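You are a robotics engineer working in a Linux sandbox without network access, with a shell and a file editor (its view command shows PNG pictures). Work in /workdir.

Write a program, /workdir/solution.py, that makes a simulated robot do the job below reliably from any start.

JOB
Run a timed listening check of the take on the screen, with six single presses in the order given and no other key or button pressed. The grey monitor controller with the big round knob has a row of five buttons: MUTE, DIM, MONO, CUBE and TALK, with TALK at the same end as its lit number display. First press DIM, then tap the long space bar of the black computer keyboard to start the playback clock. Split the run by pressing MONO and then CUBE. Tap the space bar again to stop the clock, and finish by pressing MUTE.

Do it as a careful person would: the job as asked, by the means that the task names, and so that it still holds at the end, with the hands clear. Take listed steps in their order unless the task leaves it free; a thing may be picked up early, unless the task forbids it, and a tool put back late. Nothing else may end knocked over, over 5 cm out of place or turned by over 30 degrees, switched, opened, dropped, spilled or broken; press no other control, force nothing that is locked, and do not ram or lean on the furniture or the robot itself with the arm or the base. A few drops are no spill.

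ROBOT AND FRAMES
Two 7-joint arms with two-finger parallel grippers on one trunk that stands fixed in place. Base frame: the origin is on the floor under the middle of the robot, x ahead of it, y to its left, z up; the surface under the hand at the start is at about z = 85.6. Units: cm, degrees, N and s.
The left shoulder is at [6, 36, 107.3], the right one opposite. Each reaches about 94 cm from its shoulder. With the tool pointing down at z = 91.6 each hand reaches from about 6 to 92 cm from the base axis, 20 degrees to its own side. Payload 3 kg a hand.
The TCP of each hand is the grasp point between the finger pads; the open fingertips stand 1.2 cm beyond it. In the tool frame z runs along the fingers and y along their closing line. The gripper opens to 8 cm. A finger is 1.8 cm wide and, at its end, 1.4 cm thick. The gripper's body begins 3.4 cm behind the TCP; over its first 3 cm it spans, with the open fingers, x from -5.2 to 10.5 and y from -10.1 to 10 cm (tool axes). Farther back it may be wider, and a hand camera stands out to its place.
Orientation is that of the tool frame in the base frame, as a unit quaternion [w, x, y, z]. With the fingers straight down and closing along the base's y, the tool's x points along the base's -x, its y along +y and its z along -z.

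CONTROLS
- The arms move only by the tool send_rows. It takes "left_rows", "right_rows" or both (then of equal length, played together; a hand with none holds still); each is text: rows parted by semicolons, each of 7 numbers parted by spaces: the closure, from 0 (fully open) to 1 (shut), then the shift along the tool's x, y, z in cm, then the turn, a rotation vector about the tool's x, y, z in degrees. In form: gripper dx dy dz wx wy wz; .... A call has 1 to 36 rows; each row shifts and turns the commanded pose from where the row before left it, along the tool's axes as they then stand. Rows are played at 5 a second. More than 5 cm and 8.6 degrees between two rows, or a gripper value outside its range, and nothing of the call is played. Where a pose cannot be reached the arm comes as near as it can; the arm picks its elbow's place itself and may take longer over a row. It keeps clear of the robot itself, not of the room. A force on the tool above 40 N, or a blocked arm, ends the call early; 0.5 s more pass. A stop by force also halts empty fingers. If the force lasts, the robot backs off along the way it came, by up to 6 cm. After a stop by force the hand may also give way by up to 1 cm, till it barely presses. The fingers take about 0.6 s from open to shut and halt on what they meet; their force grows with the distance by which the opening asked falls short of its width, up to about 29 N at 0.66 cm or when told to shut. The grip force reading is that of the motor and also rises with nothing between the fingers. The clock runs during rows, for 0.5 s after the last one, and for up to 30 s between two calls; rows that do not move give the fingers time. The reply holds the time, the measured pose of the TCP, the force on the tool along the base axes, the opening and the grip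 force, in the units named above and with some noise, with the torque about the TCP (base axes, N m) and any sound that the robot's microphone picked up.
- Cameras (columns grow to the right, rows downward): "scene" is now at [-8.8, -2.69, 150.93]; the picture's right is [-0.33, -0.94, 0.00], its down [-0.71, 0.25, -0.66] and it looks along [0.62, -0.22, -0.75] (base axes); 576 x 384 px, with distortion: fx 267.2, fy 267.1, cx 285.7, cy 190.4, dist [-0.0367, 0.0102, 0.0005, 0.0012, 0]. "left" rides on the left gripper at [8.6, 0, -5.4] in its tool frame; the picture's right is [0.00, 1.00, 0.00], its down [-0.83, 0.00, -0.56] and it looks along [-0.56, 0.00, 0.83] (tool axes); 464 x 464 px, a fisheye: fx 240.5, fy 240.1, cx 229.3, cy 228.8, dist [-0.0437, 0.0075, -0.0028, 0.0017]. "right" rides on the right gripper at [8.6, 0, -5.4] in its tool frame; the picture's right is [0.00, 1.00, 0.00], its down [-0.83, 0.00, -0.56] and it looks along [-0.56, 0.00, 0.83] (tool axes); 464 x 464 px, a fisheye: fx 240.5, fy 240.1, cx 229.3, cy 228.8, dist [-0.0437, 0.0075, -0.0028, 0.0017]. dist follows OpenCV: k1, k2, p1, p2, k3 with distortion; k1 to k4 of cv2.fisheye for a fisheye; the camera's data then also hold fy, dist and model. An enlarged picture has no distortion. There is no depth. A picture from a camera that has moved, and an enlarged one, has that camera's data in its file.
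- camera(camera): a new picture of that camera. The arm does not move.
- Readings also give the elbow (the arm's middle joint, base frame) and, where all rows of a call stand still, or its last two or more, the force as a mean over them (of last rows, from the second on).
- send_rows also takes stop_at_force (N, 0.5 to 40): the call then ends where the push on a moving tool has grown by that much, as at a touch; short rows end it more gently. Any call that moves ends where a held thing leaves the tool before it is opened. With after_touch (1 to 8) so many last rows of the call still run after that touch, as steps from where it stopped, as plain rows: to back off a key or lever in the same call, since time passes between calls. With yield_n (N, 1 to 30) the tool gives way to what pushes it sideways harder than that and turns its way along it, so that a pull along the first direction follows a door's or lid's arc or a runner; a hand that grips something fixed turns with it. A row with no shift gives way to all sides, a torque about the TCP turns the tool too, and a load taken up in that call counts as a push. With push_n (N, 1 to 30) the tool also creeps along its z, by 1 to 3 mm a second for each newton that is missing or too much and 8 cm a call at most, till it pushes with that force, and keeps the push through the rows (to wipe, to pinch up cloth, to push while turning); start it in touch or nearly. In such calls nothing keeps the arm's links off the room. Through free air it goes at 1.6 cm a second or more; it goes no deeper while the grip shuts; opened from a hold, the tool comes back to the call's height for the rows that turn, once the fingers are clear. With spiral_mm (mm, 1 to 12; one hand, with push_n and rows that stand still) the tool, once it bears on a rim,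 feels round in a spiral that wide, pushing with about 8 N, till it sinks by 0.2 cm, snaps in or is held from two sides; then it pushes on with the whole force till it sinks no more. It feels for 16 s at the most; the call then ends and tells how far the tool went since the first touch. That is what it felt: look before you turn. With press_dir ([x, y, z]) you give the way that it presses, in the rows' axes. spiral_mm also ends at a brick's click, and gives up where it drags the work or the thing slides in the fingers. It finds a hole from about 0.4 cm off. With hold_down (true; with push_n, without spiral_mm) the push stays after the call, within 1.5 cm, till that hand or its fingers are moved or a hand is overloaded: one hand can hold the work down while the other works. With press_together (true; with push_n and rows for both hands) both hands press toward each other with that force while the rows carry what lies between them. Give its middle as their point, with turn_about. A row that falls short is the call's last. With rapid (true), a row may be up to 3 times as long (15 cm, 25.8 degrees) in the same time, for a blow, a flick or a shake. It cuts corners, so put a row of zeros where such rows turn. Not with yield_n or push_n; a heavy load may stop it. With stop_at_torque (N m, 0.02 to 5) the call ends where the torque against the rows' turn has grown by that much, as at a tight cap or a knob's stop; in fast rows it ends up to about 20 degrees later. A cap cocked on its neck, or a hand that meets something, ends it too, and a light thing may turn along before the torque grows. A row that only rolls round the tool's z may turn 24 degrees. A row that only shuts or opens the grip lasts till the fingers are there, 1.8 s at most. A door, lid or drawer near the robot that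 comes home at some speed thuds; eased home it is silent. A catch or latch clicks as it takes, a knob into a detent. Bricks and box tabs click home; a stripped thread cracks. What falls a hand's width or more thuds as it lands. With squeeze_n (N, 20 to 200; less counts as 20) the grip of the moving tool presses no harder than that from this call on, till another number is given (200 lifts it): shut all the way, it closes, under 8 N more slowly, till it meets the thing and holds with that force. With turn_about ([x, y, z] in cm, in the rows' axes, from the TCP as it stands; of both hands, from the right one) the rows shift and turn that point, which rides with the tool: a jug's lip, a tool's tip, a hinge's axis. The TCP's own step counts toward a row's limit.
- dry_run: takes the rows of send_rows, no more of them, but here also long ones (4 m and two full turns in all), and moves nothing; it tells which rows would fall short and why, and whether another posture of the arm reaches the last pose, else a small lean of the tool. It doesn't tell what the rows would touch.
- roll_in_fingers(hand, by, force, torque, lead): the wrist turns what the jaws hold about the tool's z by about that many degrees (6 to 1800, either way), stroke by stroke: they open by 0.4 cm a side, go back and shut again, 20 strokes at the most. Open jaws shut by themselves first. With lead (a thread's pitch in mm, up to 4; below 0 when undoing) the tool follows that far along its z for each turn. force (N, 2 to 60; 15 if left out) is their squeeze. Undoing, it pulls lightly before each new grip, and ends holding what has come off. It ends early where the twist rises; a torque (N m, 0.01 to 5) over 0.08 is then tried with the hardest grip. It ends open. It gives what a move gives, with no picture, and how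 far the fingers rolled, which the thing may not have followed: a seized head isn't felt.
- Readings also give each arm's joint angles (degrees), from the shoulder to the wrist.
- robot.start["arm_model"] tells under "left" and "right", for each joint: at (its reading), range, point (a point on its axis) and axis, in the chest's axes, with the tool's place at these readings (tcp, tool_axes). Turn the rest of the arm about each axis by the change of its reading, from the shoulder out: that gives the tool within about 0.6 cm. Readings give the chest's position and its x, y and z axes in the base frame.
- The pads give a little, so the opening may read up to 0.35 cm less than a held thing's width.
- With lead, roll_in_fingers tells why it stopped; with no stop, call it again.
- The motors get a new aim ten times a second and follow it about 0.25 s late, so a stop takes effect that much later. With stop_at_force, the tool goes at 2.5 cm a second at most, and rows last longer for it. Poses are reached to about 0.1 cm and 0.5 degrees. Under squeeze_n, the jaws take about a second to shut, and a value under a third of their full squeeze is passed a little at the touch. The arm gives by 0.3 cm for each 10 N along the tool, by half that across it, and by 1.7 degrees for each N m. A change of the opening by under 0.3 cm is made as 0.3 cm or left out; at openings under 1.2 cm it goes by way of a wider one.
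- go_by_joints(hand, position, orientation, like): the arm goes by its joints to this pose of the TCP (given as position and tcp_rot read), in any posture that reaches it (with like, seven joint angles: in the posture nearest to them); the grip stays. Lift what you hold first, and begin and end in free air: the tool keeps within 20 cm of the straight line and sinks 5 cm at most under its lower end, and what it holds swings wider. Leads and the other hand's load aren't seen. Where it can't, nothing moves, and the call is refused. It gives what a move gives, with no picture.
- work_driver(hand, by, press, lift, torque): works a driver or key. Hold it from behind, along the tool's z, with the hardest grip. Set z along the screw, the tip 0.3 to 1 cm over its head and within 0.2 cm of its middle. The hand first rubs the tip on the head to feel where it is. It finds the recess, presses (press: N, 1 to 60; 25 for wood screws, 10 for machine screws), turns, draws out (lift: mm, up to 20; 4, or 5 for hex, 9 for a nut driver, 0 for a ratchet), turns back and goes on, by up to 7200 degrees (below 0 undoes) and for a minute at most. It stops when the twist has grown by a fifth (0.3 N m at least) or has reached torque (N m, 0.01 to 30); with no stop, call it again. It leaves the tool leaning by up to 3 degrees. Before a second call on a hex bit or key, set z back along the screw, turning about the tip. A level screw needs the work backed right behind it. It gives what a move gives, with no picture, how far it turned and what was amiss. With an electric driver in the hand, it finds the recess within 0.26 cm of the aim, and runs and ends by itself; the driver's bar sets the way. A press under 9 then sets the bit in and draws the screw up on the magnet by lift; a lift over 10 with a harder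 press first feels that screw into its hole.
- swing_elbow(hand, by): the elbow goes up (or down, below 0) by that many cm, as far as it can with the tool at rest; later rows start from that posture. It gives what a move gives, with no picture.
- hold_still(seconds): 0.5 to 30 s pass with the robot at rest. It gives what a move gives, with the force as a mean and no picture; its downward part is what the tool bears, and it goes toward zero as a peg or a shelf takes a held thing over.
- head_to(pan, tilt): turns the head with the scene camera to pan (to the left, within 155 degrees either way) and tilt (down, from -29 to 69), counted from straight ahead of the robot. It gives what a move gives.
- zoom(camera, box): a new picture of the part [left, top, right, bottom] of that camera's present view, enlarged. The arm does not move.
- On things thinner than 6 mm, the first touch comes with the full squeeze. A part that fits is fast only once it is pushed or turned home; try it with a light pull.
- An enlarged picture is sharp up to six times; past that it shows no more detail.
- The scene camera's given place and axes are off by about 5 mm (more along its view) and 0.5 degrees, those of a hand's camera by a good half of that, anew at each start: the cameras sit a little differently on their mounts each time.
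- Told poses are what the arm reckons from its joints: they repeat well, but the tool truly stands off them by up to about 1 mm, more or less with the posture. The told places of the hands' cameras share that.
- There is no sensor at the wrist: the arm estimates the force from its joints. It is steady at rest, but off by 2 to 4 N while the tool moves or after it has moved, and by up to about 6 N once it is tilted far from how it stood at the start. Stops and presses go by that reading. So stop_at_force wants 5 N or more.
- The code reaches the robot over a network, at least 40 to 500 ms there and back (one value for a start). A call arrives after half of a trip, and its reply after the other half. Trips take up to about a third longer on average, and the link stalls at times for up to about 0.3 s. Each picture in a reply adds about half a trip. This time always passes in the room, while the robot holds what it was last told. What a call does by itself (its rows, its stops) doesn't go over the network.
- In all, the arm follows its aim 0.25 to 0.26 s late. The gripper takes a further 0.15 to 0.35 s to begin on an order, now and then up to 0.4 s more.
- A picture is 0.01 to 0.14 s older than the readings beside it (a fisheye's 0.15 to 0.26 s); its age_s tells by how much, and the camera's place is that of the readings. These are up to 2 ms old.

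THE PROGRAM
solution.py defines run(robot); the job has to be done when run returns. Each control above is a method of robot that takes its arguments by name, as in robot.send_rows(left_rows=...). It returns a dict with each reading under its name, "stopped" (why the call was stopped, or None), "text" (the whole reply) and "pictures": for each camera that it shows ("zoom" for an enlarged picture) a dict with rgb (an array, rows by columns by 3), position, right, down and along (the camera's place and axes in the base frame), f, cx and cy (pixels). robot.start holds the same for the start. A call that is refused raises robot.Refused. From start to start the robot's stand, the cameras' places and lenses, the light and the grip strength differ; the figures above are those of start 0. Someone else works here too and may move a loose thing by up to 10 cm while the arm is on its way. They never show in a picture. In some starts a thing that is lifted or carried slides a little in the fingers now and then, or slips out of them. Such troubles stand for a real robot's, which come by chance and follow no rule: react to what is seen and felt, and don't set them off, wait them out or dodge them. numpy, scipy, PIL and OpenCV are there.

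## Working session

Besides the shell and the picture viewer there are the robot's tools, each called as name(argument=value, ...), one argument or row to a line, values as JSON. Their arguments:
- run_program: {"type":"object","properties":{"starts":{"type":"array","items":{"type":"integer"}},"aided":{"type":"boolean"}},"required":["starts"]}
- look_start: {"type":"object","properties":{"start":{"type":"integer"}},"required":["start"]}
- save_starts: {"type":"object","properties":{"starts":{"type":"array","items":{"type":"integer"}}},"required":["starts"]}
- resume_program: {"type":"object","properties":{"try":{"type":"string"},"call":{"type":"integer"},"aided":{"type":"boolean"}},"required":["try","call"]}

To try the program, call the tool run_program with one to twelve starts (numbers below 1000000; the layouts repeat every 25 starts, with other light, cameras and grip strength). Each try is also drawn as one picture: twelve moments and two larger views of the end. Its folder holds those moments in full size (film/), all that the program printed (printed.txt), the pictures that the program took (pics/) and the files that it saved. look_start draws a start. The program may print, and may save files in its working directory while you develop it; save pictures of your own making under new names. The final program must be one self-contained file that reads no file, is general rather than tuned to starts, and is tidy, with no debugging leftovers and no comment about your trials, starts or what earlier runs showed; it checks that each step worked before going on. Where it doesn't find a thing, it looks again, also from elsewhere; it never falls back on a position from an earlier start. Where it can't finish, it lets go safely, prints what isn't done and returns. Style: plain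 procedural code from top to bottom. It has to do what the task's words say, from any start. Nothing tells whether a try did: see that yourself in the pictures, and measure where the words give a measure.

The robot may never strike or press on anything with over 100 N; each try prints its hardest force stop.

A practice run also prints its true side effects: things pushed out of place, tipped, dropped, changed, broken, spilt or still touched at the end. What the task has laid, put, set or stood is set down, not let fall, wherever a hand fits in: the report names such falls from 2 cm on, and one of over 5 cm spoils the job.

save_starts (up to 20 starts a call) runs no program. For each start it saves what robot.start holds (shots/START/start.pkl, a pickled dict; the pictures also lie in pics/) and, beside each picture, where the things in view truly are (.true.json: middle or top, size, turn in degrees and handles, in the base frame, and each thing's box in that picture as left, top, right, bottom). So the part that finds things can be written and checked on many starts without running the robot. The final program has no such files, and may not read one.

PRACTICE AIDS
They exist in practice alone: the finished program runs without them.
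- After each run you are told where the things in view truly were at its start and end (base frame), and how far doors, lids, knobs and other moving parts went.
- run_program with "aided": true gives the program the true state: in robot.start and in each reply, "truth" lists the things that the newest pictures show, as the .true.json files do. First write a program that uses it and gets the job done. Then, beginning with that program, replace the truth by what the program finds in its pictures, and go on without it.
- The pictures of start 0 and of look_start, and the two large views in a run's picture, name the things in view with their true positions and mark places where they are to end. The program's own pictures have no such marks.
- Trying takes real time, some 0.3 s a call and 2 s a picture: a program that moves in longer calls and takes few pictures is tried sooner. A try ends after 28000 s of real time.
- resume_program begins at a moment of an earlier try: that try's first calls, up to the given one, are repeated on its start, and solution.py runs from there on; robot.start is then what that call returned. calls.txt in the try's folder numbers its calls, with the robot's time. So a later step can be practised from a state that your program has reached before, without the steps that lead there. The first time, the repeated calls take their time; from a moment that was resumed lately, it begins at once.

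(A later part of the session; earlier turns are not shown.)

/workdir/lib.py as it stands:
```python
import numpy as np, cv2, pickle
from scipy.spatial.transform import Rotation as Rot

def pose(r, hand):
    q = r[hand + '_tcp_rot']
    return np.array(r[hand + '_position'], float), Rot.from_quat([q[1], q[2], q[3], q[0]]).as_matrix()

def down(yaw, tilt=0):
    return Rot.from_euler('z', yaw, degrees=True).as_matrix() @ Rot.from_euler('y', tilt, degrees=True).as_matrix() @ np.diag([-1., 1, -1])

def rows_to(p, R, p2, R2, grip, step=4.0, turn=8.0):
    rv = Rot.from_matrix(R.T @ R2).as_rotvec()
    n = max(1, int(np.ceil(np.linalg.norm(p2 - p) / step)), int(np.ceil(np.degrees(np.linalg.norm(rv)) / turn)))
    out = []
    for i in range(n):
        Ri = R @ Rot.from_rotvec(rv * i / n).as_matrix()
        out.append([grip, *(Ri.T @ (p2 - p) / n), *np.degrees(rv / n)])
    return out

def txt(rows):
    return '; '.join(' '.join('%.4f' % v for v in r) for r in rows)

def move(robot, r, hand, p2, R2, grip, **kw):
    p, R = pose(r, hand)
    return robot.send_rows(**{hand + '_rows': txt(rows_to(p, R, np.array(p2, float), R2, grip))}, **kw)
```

run_program(
  starts=[0],
  aided=true,
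)

```text
start 0: the program ran to its end; ended at 12 s after 13 calls; force stops 0; side effects: none; picture: runs/003_start0/film.png
truly, at the start (base frame, cm): dim button middle [36.7, 6.3, 89.4], slid to -0.0 (shut 0.0, open 0.2); Space key middle [53.7, -24.0, 87.3], slid to -0.0 (shut 0.0, open 0.3); mono button middle [36.7, 3.9, 89.4], slid to -0.0 (shut 0.0, open 0.2); cube button middle [36.7, 1.5, 89.4], slid to -0.0 (shut 0.0, open 0.2); mute button middle [36.7, 8.7, 89.4], slid to -0.0 (shut 0.0, open 0.2); upper equaliser input knob middle [74.5, -15.5, 109.4], turned to 0.0 degrees (shut -135.0, open 135.0); power sequencer amp button middle [75.2, 20.6, 108.8], slid to -0.0 (shut 0.0, open 0.2); power sequencer valve button middle [75.2, 22.7, 108.8], slid to -0.0 (shut 0.0, open 0.2); upper equaliser gain knob middle [74.5, -23.7, 109.5], turned to -68.0 degrees (shut -135.0, open 135.0); power sequencer rack button middle [75.2, 24.8, 108.8], slid to -0.0 (shut 0.0, open 0.2); upper equaliser line button middle [75.2, -18.5, 108.8], slid to -0.0 (shut 0.0, open 0.2); upper equaliser phase button middle [75.2, -20.2, 108.8], slid to -0.0 (shut 0.0, open 0.2); power sequencer desk button middle [75.2, 26.9, 108.8], slid to -0.0 (shut 0.0, open 0.2); lower equaliser input knob middle [74.5, -15.5, 105.2], turned to -68.0 degrees (shut -135.0, open 135.0); lower equaliser gain knob middle [74.5, -23.7, 105.1], turned to 0.0 degrees (shut -135.0, open 135.0); upper equaliser low knob middle [74.5, -27.7, 109.4], turned to 0.0 degrees (shut -135.0, open 135.0)
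truly, at the end (base frame, cm): dim button middle [36.7, 6.3, 89.4], slid to -0.0 (shut 0.0, open 0.2); Space key middle [53.7, -24.0, 87.3], slid to -0.0 (shut 0.0, open 0.3); mono button middle [36.7, 3.9, 89.4], slid to -0.0 (shut 0.0, open 0.2); cube button middle [36.7, 1.5, 89.4], slid to -0.0 (shut 0.0, open 0.2); mute button middle [36.7, 8.7, 89.4], slid to -0.0 (shut 0.0, open 0.2); B key middle [55.6, -23.7, 87.3], slid to -0.0 (shut 0.0, open 0.3); main volume knob middle [42.8, 4.3, 91.2], turned to -68.0 degrees (shut -135.0, open 135.0); N key middle [55.6, -25.6, 87.3], slid to -0.0 (shut 0.0, open 0.3); V key middle [55.5, -21.8, 87.3], slid to -0.0 (shut 0.0, open 0.3); H key middle [57.5, -24.6, 87.3], slid to -0.0 (shut 0.0, open 0.3); G key middle [57.4, -22.7, 87.3], slid to -0.0 (shut 0.0, open 0.3); M key middle [55.6, -27.5, 87.3], slid to -0.0 (shut 0.0, open 0.3); J key middle [57.5, -26.5, 87.3], slid to -0.0 (shut 0.0, open 0.3); C key middle [55.5, -20.0, 87.3], slid to -0.0 (shut 0.0, open 0.3); F key middle [57.4, -20.9, 87.3], slid to -0.0 (shut 0.0, open 0.3); Y key middle [59.3, -24.1, 87.3], slid to -0.0 (shut 0.0, open 0.3)
truly, parts that move: dim button slides from 0 (shut) to 2 (open) mm: -0 at the start, -0 to -0 on the way, -0 at the end; Space key slides from 0 (shut) to 3 (open) mm: -0 at the start, -0 to -0 on the way, -0 at the end; mono button slides from 0 (shut) to 2 (open) mm: -0 at the start, -0 to -0 on the way, -0 at the end; cube button slides from 0 (shut) to 2 (open) mm: -0 at the start, -0 to -0 on the way, -0 at the end; mute button slides from 0 (shut) to 2 (open) mm: -0 at the start, -0 to -0 on the way, -0 at the end; upper equaliser input knob turns from -135 (shut) to 135 (open) degrees: 0 at the start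, 0 to 0 on the way, 0 at the end; power sequencer amp button slides from 0 (shut) to 2 (open) mm: -0 at the start, -0 to -0 on the way, -0 at the end; power sequencer valve button slides from 0 (shut) to 2 (open) mm: -0 at the start, -0 to -0 on the way, -0 at the end
0.1, 0.2]
left_moment: [0.02, -0.01, 0.01]
left_grip_width: 8.0
left_finger_force: 0.0
left_joint angles: [12.0, -14.4, 7.3, 119.6, 1.9, 74.8, 18.6]
left_elbow: [5.81, 35.01, 139.88]
right_position: [49.85, -17.75, 114.54]
right_tcp_rot: [0.0, 0.001, 1.0, 0.001]
right_wrist_force: [0.0, 0.0, -0.1]
right_moment: [0.01, 0.0, 0.0]
right_grip_width: 8.0
right_finger_force: 0.0
right_joint angles: [13.5, -15.3, 8.2, 124.2, 2.4, 71.0, 20.7]
right_elbow: [5.31, -35.0, 139.89]
chest position: [-0.0, -0.01, 107.3]
chest axes: [[1.0, 0.0, 0.0], [0.0, 1.0, 0.0], [0.0, 0.0, 1.0]]
head pan, tilt: [-10.1, 10.0] []
taken ['scene']
time_s: 3.4
left_position: [51.24, 19.4, 117.12]
left_tcp_rot: [0.0, 0.0, 1.0, 0.0]
left_wrist_force: [0.8, -1.4, -0.1]
left_moment: [0.08, 0.09, 0.14]
left_grip_width: 8.0
left_finger_force: 0.0
left_joint angles: [12.0, -14.4, 7.3, 119.5, 1.9, 74.8, 18.6]
left_elbow: [5.81, 35.01, 139.88]
right_position: [45.0, -24.03, 105.04]
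right_tcp_rot: [-0.001, 0.0, 1.0, 0.002]
right_wrist_force: [1.4, 1.1, 0.9]
right_moment: [-0.17, 0.41, 0.18]
right_grip_width: 0.0
right_finger_force: 20.2
right_joint angles: [11.9, -23.0, 4.9, 145.8, 2.5, 57.3, 15.1]
right_elbow: [1.11, -36.3, 139.6]
right joints allow a turn about the tool's z of: [150.0, -270.0]
chest position: [-0.0, 0.0, 107.3]
chest axes: [[1.0, 0.0, 0.0], [0.0, 1.0, -0.0001], [0.0, 0.0001, 1.0]]
head pan, tilt: [-10.1, 10.0] []
1.32 times; it has an f, cx and cy of its own {'position': array([ 45.45, -24.  , 102.34]), 'right': array([ 0.0018,  1.    , -0.0056]), 'down': array([0.8259, 0.0017, 0.5639]), 'along': array([ 0.5639, -0.0057, -0.8259]), 'f': 318.0, 'cx': 225.5, 'cy': 224.3, 'age_s': 0.232, 'rgb': (464, 464, 3)}
time_s: 9.9
left_position: [36.63, 5.03, 99.0]
left_tcp_rot: [0.001, 0.709, 0.705, 0.0]
left_wrist_force: [1.9, -0.3, 0.1]
left_moment: [-0.01, 0.3, 0.09]
left_grip_width: 0.0
left_finger_force: 21.3
left_joint angles: [31.6, -13.1, 13.8, 145.9, 4.2, 46.8, -48.1]
left_elbow: [5.52, 33.99, 139.9]
right_position: [54.01, -24.02, 97.02]
right_tcp_rot: [0.001, 0.0, 1.0, -0.003]
right_wrist_force: [-0.5, 0.2, -0.5]
right_moment: [0.02, 0.09, 0.09]
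right_grip_width: 0.0
right_finger_force: 20.2
right_joint angles: [9.9, -1.0, 4.1, 136.0, -0.3, 44.9, 14.3]
right_elbow: [13.52, -34.07, 139.01]
left joints allow a turn about the tool's z of: [170.0, -200.0]
chest position: [-0.0, -0.01, 107.3]
chest axes: [[1.0, 0.0, 0.0], [0.0, 1.0, 0.0], [0.0, 0.0, 1.0]]
head pan, tilt: [-10.1, 10.0]
```

```bash
cd /workdir; ls -R runs/003_start0; cat runs/003_start0/calls.txt | cut -c1-200
```

```text
runs/003_start0:
calls.txt
film
film.png
pics
printed.txt
solution.py

runs/003_start0/film:
00_0s.png
01_0s.png
02_2s.png
03_2s.png
04_7s.png
05_7s.png
06_10s.png
07_10s.png
08_12s.png
09_12s.png
10_12s.png
11_12s.png

runs/003_start0/pics:
000_left.json
000_left.png
000_right.json
000_right.png
000_scene.json
000_scene.png
002_scene.json
002_scene.png
005_zoom.json
005_zoom.png
007_zoom.json
007_zoom.png
010_zoom.json
010_zoom.png
011_scene.json
011_scene.png
012_zoom.json
012_zoom.png
014_scene.json
014_scene.png
1 1.7 s head_to
2 1.8 s camera
3 3.4 s send_rows
4 4.8 s send_rows
5 4.9 s zoom
6 6.7 s send_rows
7 6.8 s zoom
8 9.9 s send_rows
9 10.0 s zoom
10 10.2 s camera
11 10.3 s zoom
12 11.9 s head_to
13 12.0 s camera
```

View /workdir/runs/003_start0/film.png

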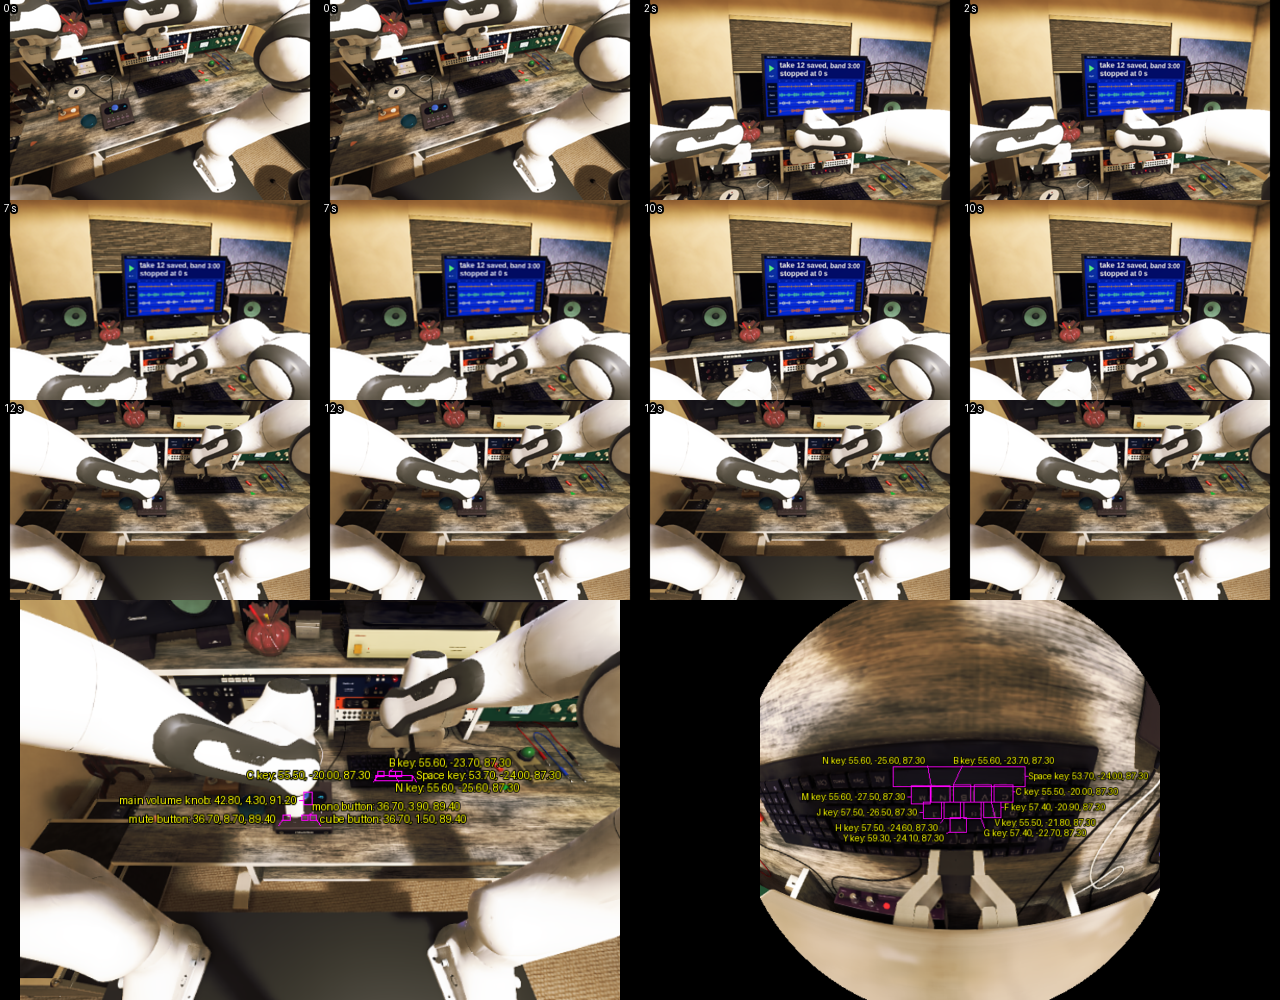

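```bash
cd /workdir; cat > mont.py <<'E'
import sys
from PIL import Image, ImageDraw
out,cols=sys.argv[1],int(sys.argv[2])
ims=[Image.open(f).convert('RGB') for f in sys.argv[3:]]
w=max(i.size[0] for i in ims);h=max(i.size[1] for i in ims)
M=Image.new('RGB',(w*cols,h*((len(ims)+cols-1)//cols)))
for i,im in enumerate(ims):
    ImageDraw.Draw(im).text((3,3),sys.argv[3+i][-32:],fill='yellow')
    M.paste(im,(i%cols*w,i//cols*h))
M.save(out)
E
cd runs/003_start0/pics; python ../../../mont.py /workdir/pics/a.png 2 005_zoom.png 007_zoom.png 010_zoom.png 012_zoom.png; cat 012_zoom.json
```

```text
{"position": [-6.9, -1.69, 157.15], "right": [-0.1753, -0.9845, 0.0], "down": [-0.1702, 0.0303, -0.9849], "along": [0.9697, -0.1727, -0.1729], "f": 631.5, "cx": 253.9, "cy": 313.3, "age_s": 0.05}
```

View /workdir/pics/a.png

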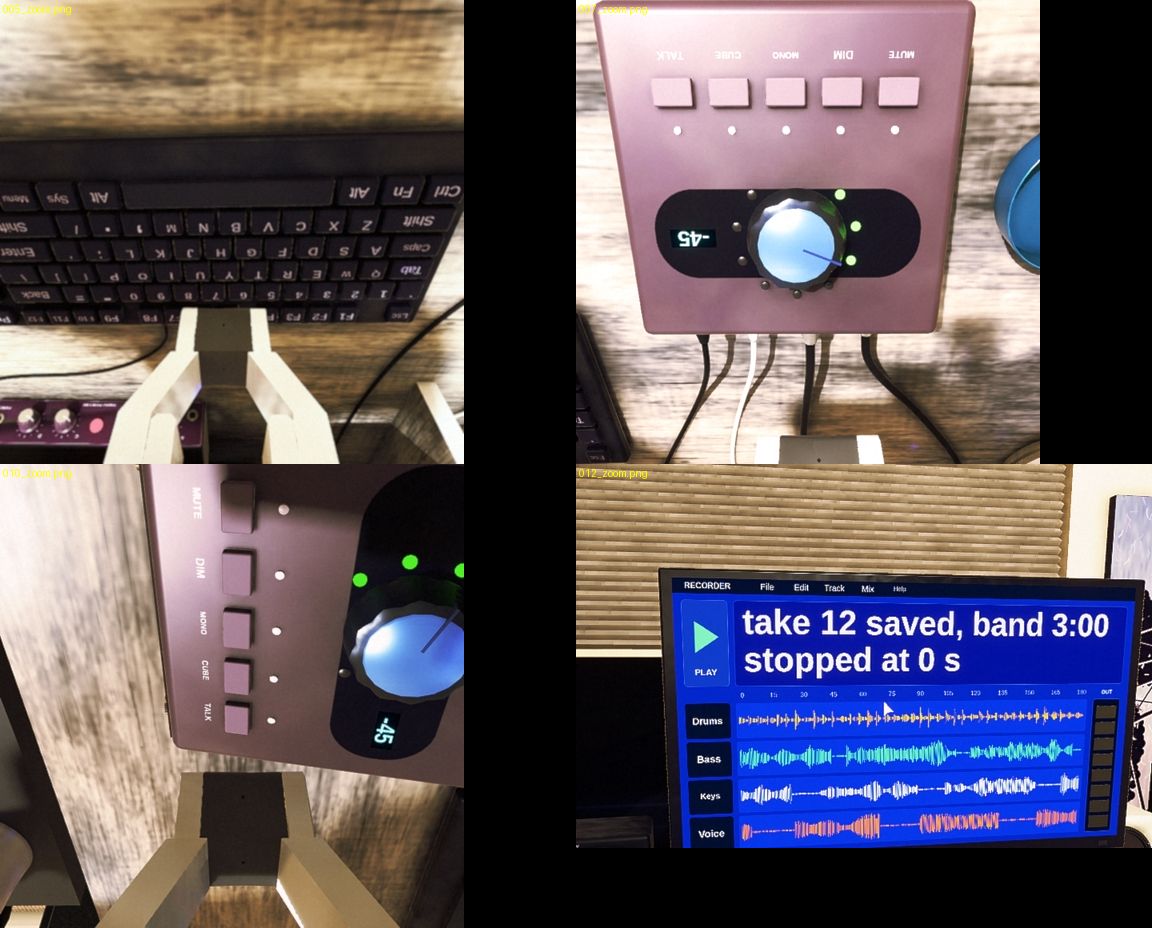

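```bash
cd /workdir; cat > body.py <<'E'
def brief(r, hand):
    print('  t', r['time_s'], r[hand + '_position'], r[hand + '_wrist_force'], 'stopped', r['stopped'], '|', [l for l in r['text'].split('\n') if not l.startswith(('left_', 'right_', 'chest', 'head', 'time'))])

def run(robot):
    r = robot.start
    T = {t['name']: t for t in r['truth']}
    r = robot.head_to(pan=-10, tilt=10)
    r = move(robot, r, 'right', [53.5, -24, 93], down(0), 1)
    r = move(robot, r, 'left', [38, 5, 103], down(-90, -10.4), 1)
    for name in ['dim button', 'Space key', 'mono button', 'cube button', 'Space key', 'mute button']:
        hand = 'right' if name == 'Space key' else 'left'
        R = down(0) if hand == 'right' else Rot.from_euler('y', -10.4, degrees=True).as_matrix() @ down(-90)
        top = np.array(T[name]['handles'][0])
        if hand == 'right': top[0] -= 0.3
        r = move(robot, r, hand, top - R[:, 2] * 5, R, 1)
        r = move(robot, r, hand, top - R[:, 2] * 2.2, R, 1)
        print(name); brief(r, hand)
        rows = [[1, 0, 0, 0.25, 0, 0, 0]] * 8 + [[1, 0, 0, -2, 0, 0, 0]] * 2
        r = robot.send_rows(**{hand + '_rows': txt(rows)}, stop_at_force=6, after_touch=2)
        brief(r, hand)
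        print(list(r.keys()))
        if hand == 'left':
            robot.zoom(camera='left', box=[130, 150, 330, 350])
        robot.zoom(camera='scene', box=[220, 100, 420, 230])
    robot.hold_still(seconds=2)
    robot.zoom(camera='scene', box=[220, 100, 420, 230])
E
cat lib.py body.py > solution.py
```

```text
(no output)
```

run_program(
  starts=[0],
  aided=true,
)

```text
start 0: the program ran to its end; ended at 39 s after 33 calls; force stops 1, the hardest at 40 N; side effects: none; picture: runs/004_start0/film.png
truly, at the start (base frame, cm): dim button middle [36.7, 6.3, 89.4], slid to -0.0 (shut 0.0, open 0.2); Space key middle [53.7, -24.0, 87.3], slid to -0.0 (shut 0.0, open 0.3); mono button middle [36.7, 3.9, 89.4], slid to -0.0 (shut 0.0, open 0.2); cube button middle [36.7, 1.5, 89.4], slid to -0.0 (shut 0.0, open 0.2); mute button middle [36.7, 8.7, 89.4], slid to -0.0 (shut 0.0, open 0.2); upper equaliser input knob middle [74.5, -15.5, 109.4], turned to 0.0 degrees (shut -135.0, open 135.0); power sequencer amp button middle [75.2, 20.6, 108.8], slid to -0.0 (shut 0.0, open 0.2); power sequencer valve button middle [75.2, 22.7, 108.8], slid to -0.0 (shut 0.0, open 0.2); upper equaliser gain knob middle [74.5, -23.7, 109.5], turned to -68.0 degrees (shut -135.0, open 135.0); power sequencer rack button middle [75.2, 24.8, 108.8], slid to -0.0 (shut 0.0, open 0.2); upper equaliser line button middle [75.2, -18.5, 108.8], slid to -0.0 (shut 0.0, open 0.2); upper equaliser phase button middle [75.2, -20.2, 108.8], slid to -0.0 (shut 0.0, open 0.2); power sequencer desk button middle [75.2, 26.9, 108.8], slid to -0.0 (shut 0.0, open 0.2); lower equaliser input knob middle [74.5, -15.5, 105.2], turned to -68.0 degrees (shut -135.0,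 open 135.0); lower equaliser gain knob middle [74.5, -23.7, 105.1], turned to 0.0 degrees (shut -135.0, open 135.0); upper equaliser low knob middle [74.5, -27.7, 109.4], turned to 0.0 degrees (shut -135.0, open 135.0)
truly, at the end (base frame, cm): dim button middle [37.1, 5.8, 89.4], slid to -0.0 (shut 0.0, open 0.2); Space key middle [53.7, -24.0, 87.3], slid to -0.0 (shut 0.0, open 0.3); mono button middle [37.1, 3.4, 89.4], slid to -0.0 (shut 0.0, open 0.2); cube button middle [37.1, 1.0, 89.4], slid to -0.0 (shut 0.0, open 0.2); mute button middle [37.1, 8.2, 89.4], slid to -0.0 (shut 0.0, open 0.2); B key middle [55.6, -23.7, 87.3], slid to -0.0 (shut 0.0, open 0.3); N key middle [55.6, -25.6, 87.3], slid to -0.0 (shut 0.0, open 0.3); V key middle [55.5, -21.8, 87.3], slid to -0.0 (shut 0.0, open 0.3); H key middle [57.5, -24.6, 87.3], slid to -0.0 (shut 0.0, open 0.3); M key middle [55.6, -27.5, 87.3], slid to -0.0 (shut 0.0, open 0.3); G key middle [57.4, -22.7, 87.3], slid to -0.0 (shut 0.0, open 0.3); C key middle [55.5, -20.0, 87.3], slid to -0.0 (shut 0.0, open 0.3); J key middle [57.5, -26.5, 87.3], slid to -0.0 (shut 0.0, open 0.3); F key middle [57.4, -20.9, 87.3], slid to -0.0 (shut 0.0, open 0.3); comma key middle [55.7, -29.4, 87.3], slid to -0.0 (shut 0.0, open 0.3); Y key middle [59.3, -24.1, 87.3], slid to -0.0 (shut 0.0, open 0.3)
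truly, parts that move: dim button slides from 0 (shut) to 2 (open) mm: -0 at the start, -0 to 0.7 on the way, -0 at the end; Space key slides from 0 (shut) to 3 (open) mm: -0 at the start, -0 to -0 on the way, -0 at the end; mono button slides from 0 (shut) to 2 (open) mm: -0 at the start, -0 to -0 on the way, -0 at the end; cube button slides from 0 (shut) to 2 (open) mm: -0 at the start, -0 to -0 on the way, -0 at the end; mute button slides from 0 (shut) to 2 (open) mm: -0 at the start, -0 to -0 on the way, -0 at the end; upper equaliser input knob turns from -135 (shut) to 135 (open) degrees: 0 at the start, 0 to 0 on the way, 0 at the end; power sequencer amp button slides from 0 (shut) to 2 (open) mm: -0 at the start, -0 to -0 on the way, -0 at the end; power sequencer valve button slides from 0 (shut) to 2 (open) mm: -0 at the start, -0 to -0 on the way, -0 at the end
he tool's z of: [180.0, -150.0]", 'a touch in row 8; it went on from row 9', 'heard: click', 'stops so far: 1, the hardest at 40 N']
['stopped', 'text', 'time_s', 'left_position', 'left_tcp_rot', 'left_wrist_force', 'left_moment', 'left_grip_width', 'left_finger_force', 'left_joint angles', 'left_elbow', 'right_position', 'right_tcp_rot', 'right_wrist_force', 'right_moment', 'right_grip_width', 'right_finger_force', 'right_joint angles', 'right_elbow', "left joints allow a turn about the tool's z of", 'a touch in row 8; it went on from row 9', 'chest position', 'chest axes', 'head pan, tilt', 'heard', 'stops so far', 'truth', 'pictures']
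Space key
  t 27.7 [53.41, -24.04, 89.83] [-0.8, 0.8, 1.6] stopped None | ["right joints allow a turn about the tool's z of: [100.0, -230.0]", 'stops so far: 1, the hardest at 40 N']
  t 30.8 [53.38, -24.06, 92.48] [0.4, -0.2, -0.1] stopped None | ["right joints allow a turn about the tool's z of: [100.0, -220.0]", 'a touch in row 8; it went on from row 9', 'heard: click', 'stops so far: 1, the hardest at 40 N']
['stopped', 'text', 'time_s', 'left_position', 'left_tcp_rot', 'left_wrist_force', 'left_moment', 'left_grip_width', 'left_finger_force', 'left_joint angles', 'left_elbow', 'right_position', 'right_tcp_rot', 'right_wrist_force', 'right_moment', 'right_grip_width', 'right_finger_force', 'right_joint angles', 'right_elbow', "right joints allow a turn about the tool's z of", 'a touch in row 8; it went on from row 9', 'chest position', 'chest axes', 'head pan, tilt', 'heard', 'stops so far', 'truth', 'pictures']
mute button
  t 32.7 [36.2, 8.71, 91.75] [0.6, 0.3, -0.8] stopped None | ["left joints allow a turn about the tool's z of: [180.0, -210.0]", 'stops so far: 1, the hardest at 40 N']
  t 35.6 [35.72, 8.79, 94.36] [0.4, -0.7, -1.0] stopped None | ["left joints allow a turn about the tool's z of: [180.0, -210.0]", 'a touch in row 7; it went on from row 9', 'heard: click', 'stops so far: 1, the hardest at 40 N']
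['stopped', 'text', 'time_s', 'left_position', 'left_tcp_rot', 'left_wrist_force', 'left_moment', 'left_grip_width', 'left_finger_force', 'left_joint angles', 'left_elbow', 'right_position', 'right_tcp_rot', 'right_wrist_force', 'right_moment', 'right_grip_width', 'right_finger_force', 'right_joint angles', 'right_elbow', "left joints allow a turn about the tool's z of", 'a touch in row 7; it went on from row 9', 'chest position', 'chest axes', 'head pan, tilt', 'heard', 'stops so far', 'truth', 'pictures']
```

```bash
cd /workdir; grep -v "^\['stopped" runs/004_start0/printed.txt | cut -c1-400; cat runs/004_start0/calls.txt; cd runs/004_start0/pics; python ../../../mont.py /workdir/pics/a.png 4 *zoom.png
```

```text
dim button
  t 9.0 [36.22, 6.26, 91.86] [1.7, -0.1, -0.5] stopped None | ["left joints allow a turn about the tool's z of: [180.0, -200.0]"]
  t 11.1 [36.44, 6.26, 90.51] [2.1, 1.4, 1.0] stopped stopped in row 8 (left hand): the force on the tool passed its limit at 40 N (the readings are from after the stop); the commanded pose is now the measured one | ["left joints allow a turn about the tool's z of: [180.0, -150.0]", 'heard: click', 'stops so far: 1, the hardest at 40 N', 'stopped in row 8 (left hand): the force on the tool passed 
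Space key
  t 13.0 [53.45, -23.99, 89.81] [-0.7, 1.3, 0.4] stopped None | ["right joints allow a turn about the tool's z of: [100.0, -230.0]", 'heard: click', 'stops so far: 1, the hardest at 40 N']
  t 15.9 [53.37, -23.99, 92.53] [-1.3, 0.0, -0.3] stopped None | ["right joints allow a turn about the tool's z of: [100.0, -220.0]", 'a touch in row 7; it went on from row 9', 'heard: click', 'stops so far: 1, the hardest at 40 N']
mono button
  t 17.9 [36.16, 3.94, 91.74] [1.3, 0.3, -0.4] stopped None | ["left joints allow a turn about the tool's z of: [180.0, -150.0]", 'stops so far: 1, the hardest at 40 N']
  t 20.9 [35.73, 3.89, 94.44] [1.1, -0.5, -1.9] stopped None | ["left joints allow a turn about the tool's z of: [180.0, -200.0]", 'a touch in row 7; it went on from row 9', 'heard: click', 'stops so far: 1, the hardest at 40 N']
cube button
  t 22.8 [36.23, 1.47, 91.73] [0.4, 0.5, -0.8] stopped None | ["left joints allow a turn about the tool's z of: [180.0, -140.0]", 'stops so far: 1, the hardest at 40 N']
  t 25.8 [35.73, 1.49, 94.39] [2.1, 0.4, -1.3] stopped None | ["left joints allow a turn about the tool's z of: [180.0, -150.0]", 'a touch in row 8; it went on from row 9', 'heard: click', 'stops so far: 1, the hardest at 40 N']
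Space key
  t 27.7 [53.41, -24.04, 89.83] [-0.8, 0.8, 1.6] stopped None | ["right joints allow a turn about the tool's z of: [100.0, -230.0]", 'stops so far: 1, the hardest at 40 N']
  t 30.8 [53.38, -24.06, 92.48] [0.4, -0.2, -0.1] stopped None | ["right joints allow a turn about the tool's z of: [100.0, -220.0]", 'a touch in row 8; it went on from row 9', 'heard: click', 'stops so far: 1, the hardest at 40 N']
mute button
  t 32.7 [36.2, 8.71, 91.75] [0.6, 0.3, -0.8] stopped None | ["left joints allow a turn about the tool's z of: [180.0, -210.0]", 'stops so far: 1, the hardest at 40 N']
  t 35.6 [35.72, 8.79, 94.36] [0.4, -0.7, -1.0] stopped None | ["left joints allow a turn about the tool's z of: [180.0, -210.0]", 'a touch in row 7; it went on from row 9', 'heard: click', 'stops so far: 1, the hardest at 40 N']
1 1.7 s head_to
2 3.8 s send_rows
3 7.0 s send_rows
4 8.2 s send_rows
5 9.0 s send_rows
6 11.1 s send_rows
7 11.1 s zoom
8 11.3 s zoom
9 12.2 s send_rows
10 13.0 s send_rows
11 15.9 s send_rows
12 16.0 s zoom
13 17.1 s send_rows
14 17.9 s send_rows
15 20.9 s send_rows
16 21.0 s zoom
17 21.1 s zoom
18 22.0 s send_rows
19 22.8 s send_rows
20 25.8 s send_rows
21 25.9 s zoom
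22 26.1 s zoom
23 26.9 s send_rows
24 27.7 s send_rows
25 30.8 s send_rows
26 30.9 s zoom
27 31.9 s send_rows
28 32.7 s send_rows
29 35.6 s send_rows
30 35.7 s zoom
31 35.9 s zoom
32 38.5 s hold_still
33 38.7 s zoom
```

View /workdir/pics/a.png

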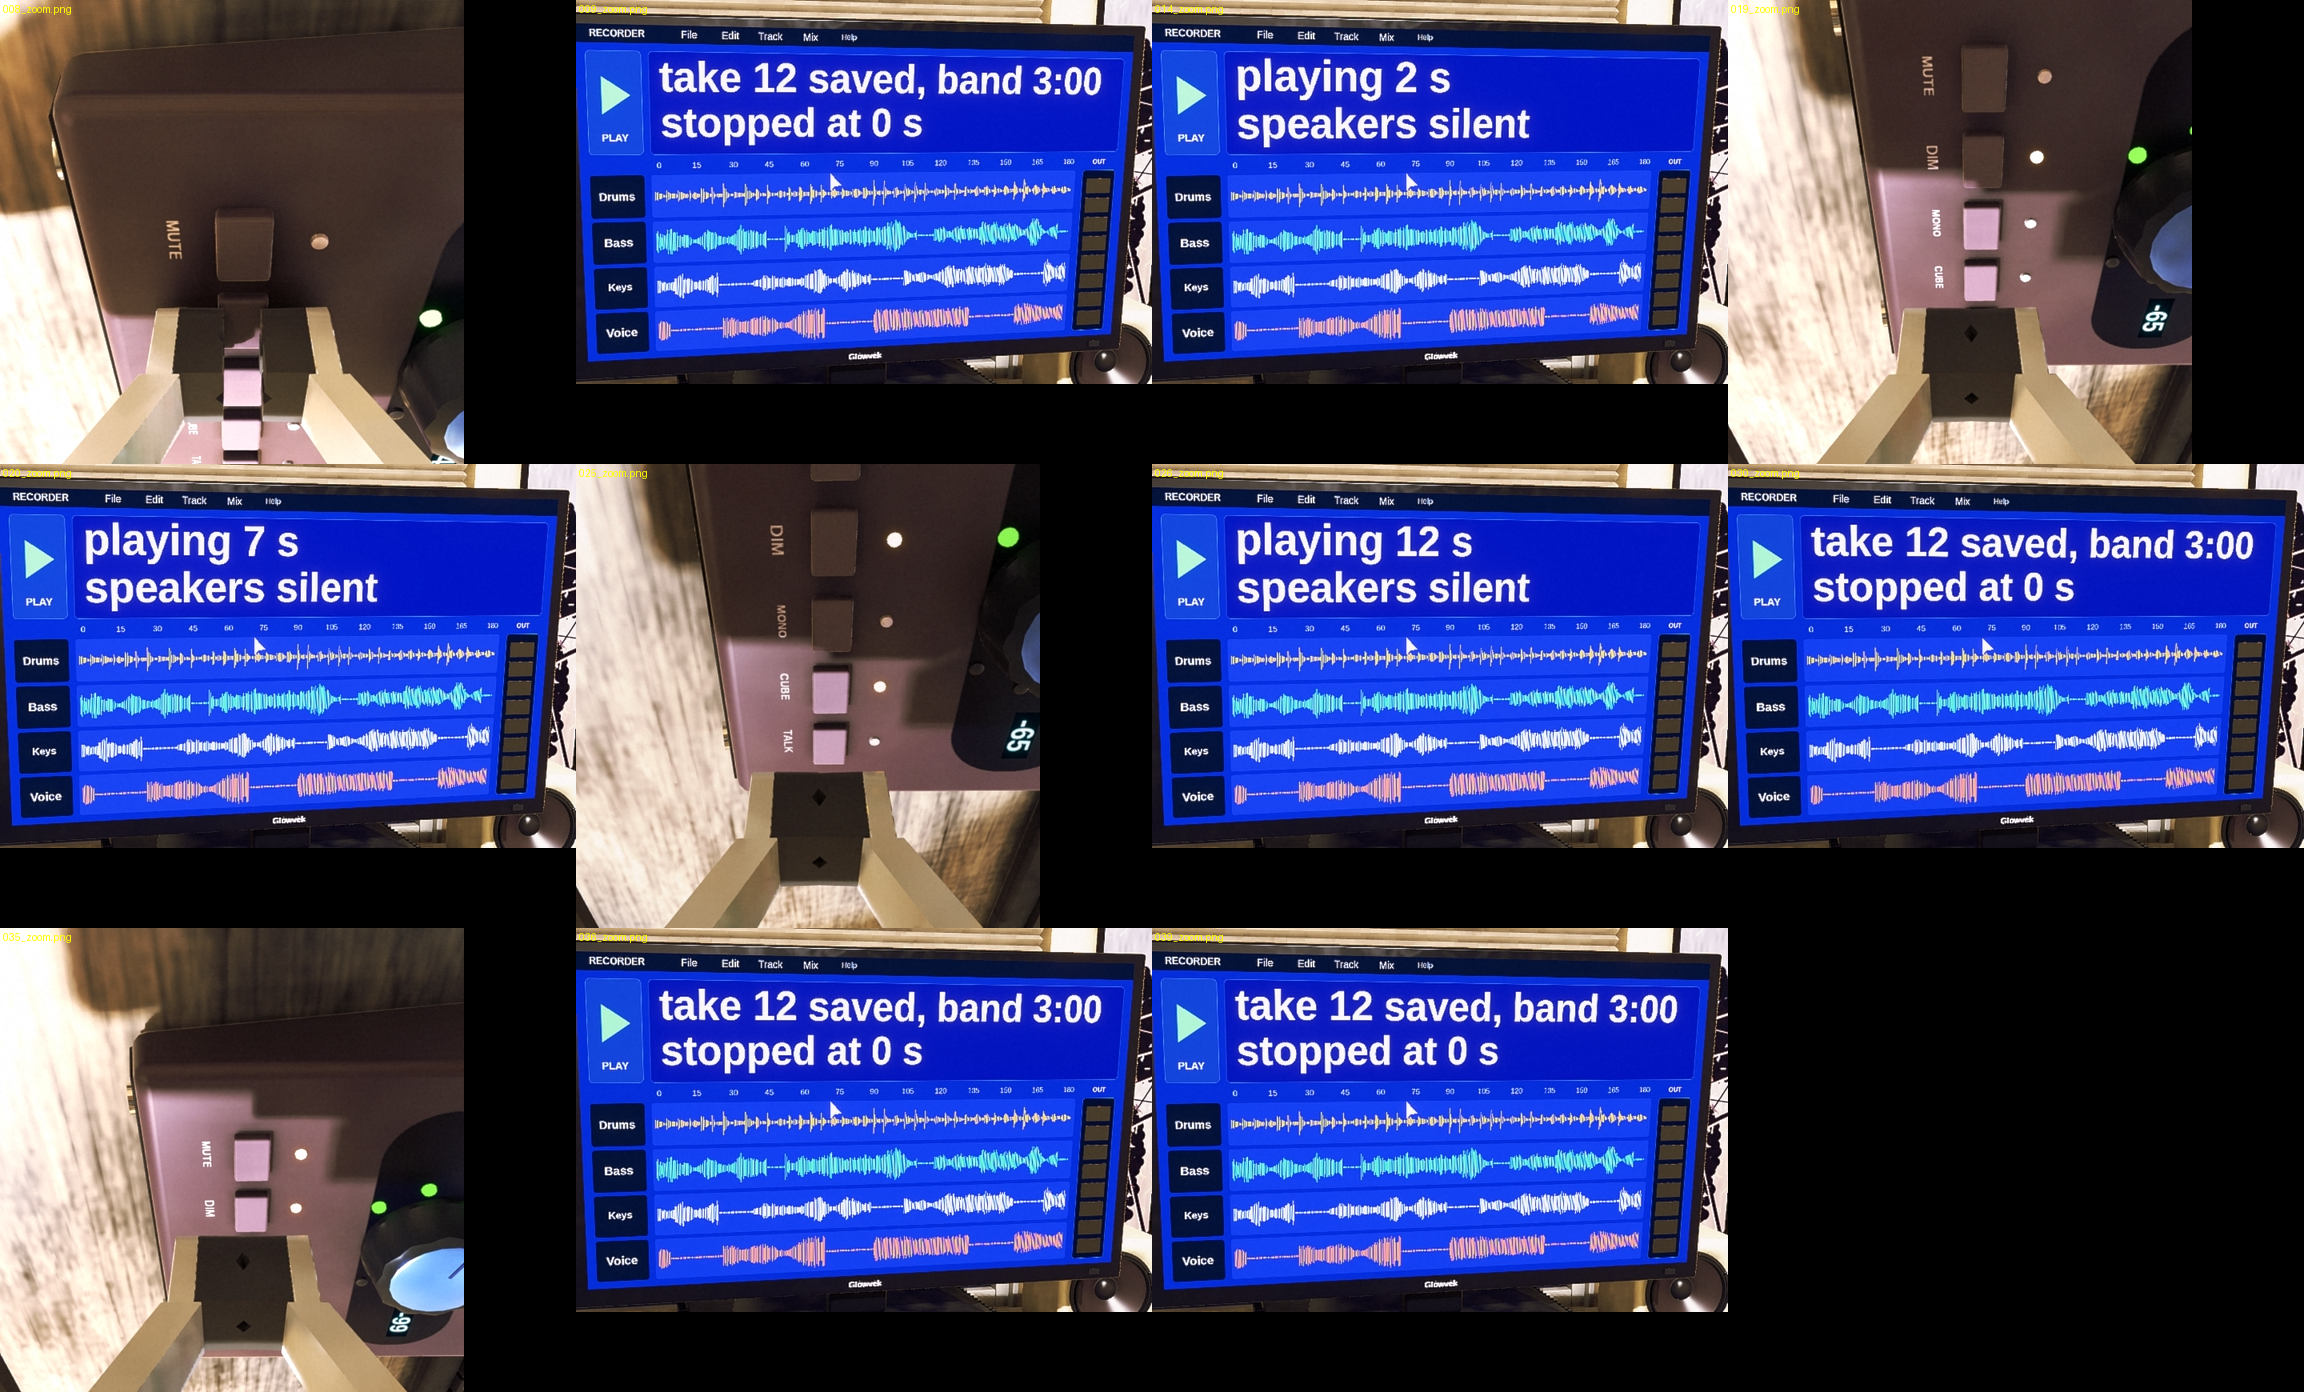

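View /workdir/runs/004_start0/film.png

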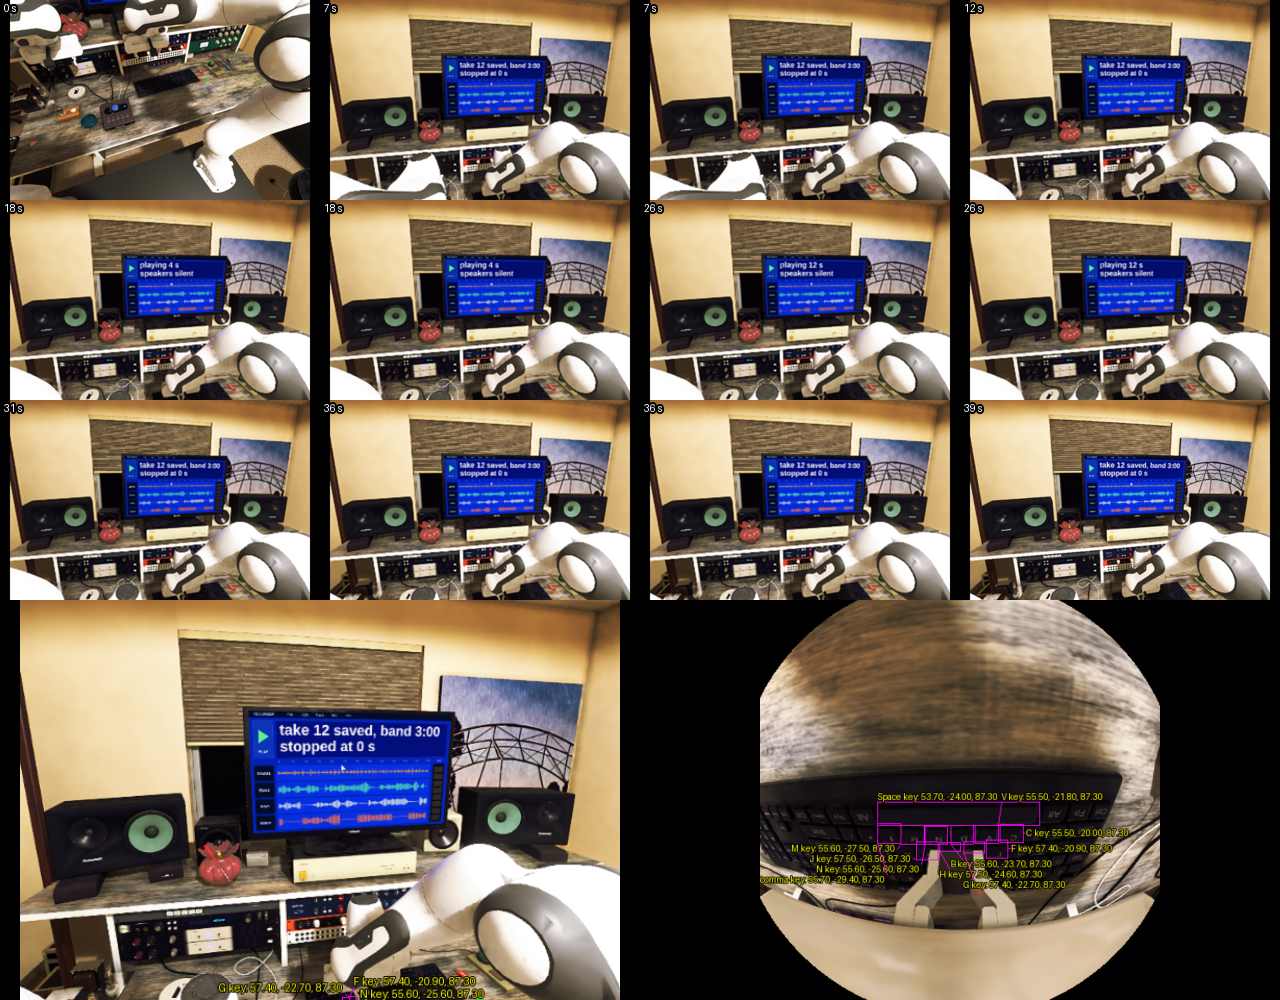

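```bash
cd /workdir; cat > body.py <<'E'
def brief(r, hand, name):
    T = {t['name']: t for t in r['truth']}
    print('  t', r['time_s'], r[hand + '_position'], r[hand + '_wrist_force'], 'w', r[hand + '_grip_width'], 'stop', r['stopped'], r.get('heard'), T.get(name, {}).get('now'), T.get(name, {}).get('centre'), [k for k in r if k.startswith('a touch')])

def run(robot):
    r = robot.start
    T = {t['name']: t for t in r['truth']}
    r = robot.head_to(pan=-10, tilt=10)
    g = 0.7
    r = move(robot, r, 'left', [38, 5, 103], down(-90), g)
    hand = 'left'
    R = Rot.from_euler('y', -10.4, degrees=True).as_matrix() @ down(-90)
    print(R)
    for name in ['mono button']:
        top = np.array(T[name]['handles'][0])
        w = r[hand + '_grip_width']
        top = top - R[:, 1] * (w / 2 + 0.7)
        r = move(robot, r, hand, top - R[:, 2] * 5, R, g)
        robot.zoom(camera='left', box=[130, 150, 330, 350])
        r = move(robot, r, hand, top - R[:, 2] * 1.5, R, g)
        robot.zoom(camera='left', box=[130, 150, 330, 350])
        print(name); brief(r, hand, name)
        for i in range(10):
            r = robot.send_rows(**{hand + '_rows': txt([[g, 0, 0, 0.1, 0, 0, 0]] + [[g, 0, 0, 0, 0, 0, 0]] * 2)})
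            brief(r, hand, name)
        robot.zoom(camera='left', box=[130, 150, 330, 350])
        for i in range(10):
            r = robot.send_rows(**{hand + '_rows': txt([[g, 0, 0, -0.1, 0, 0, 0]] + [[g, 0, 0, 0, 0, 0, 0]] * 2)})
            brief(r, hand, name)
        r = move(robot, r, hand, top - R[:, 2] * 5, R, g)
        robot.zoom(camera='left', box=[130, 150, 330, 350])
E
cat lib.py body.py > solution.py
```

```text
(no output)
```

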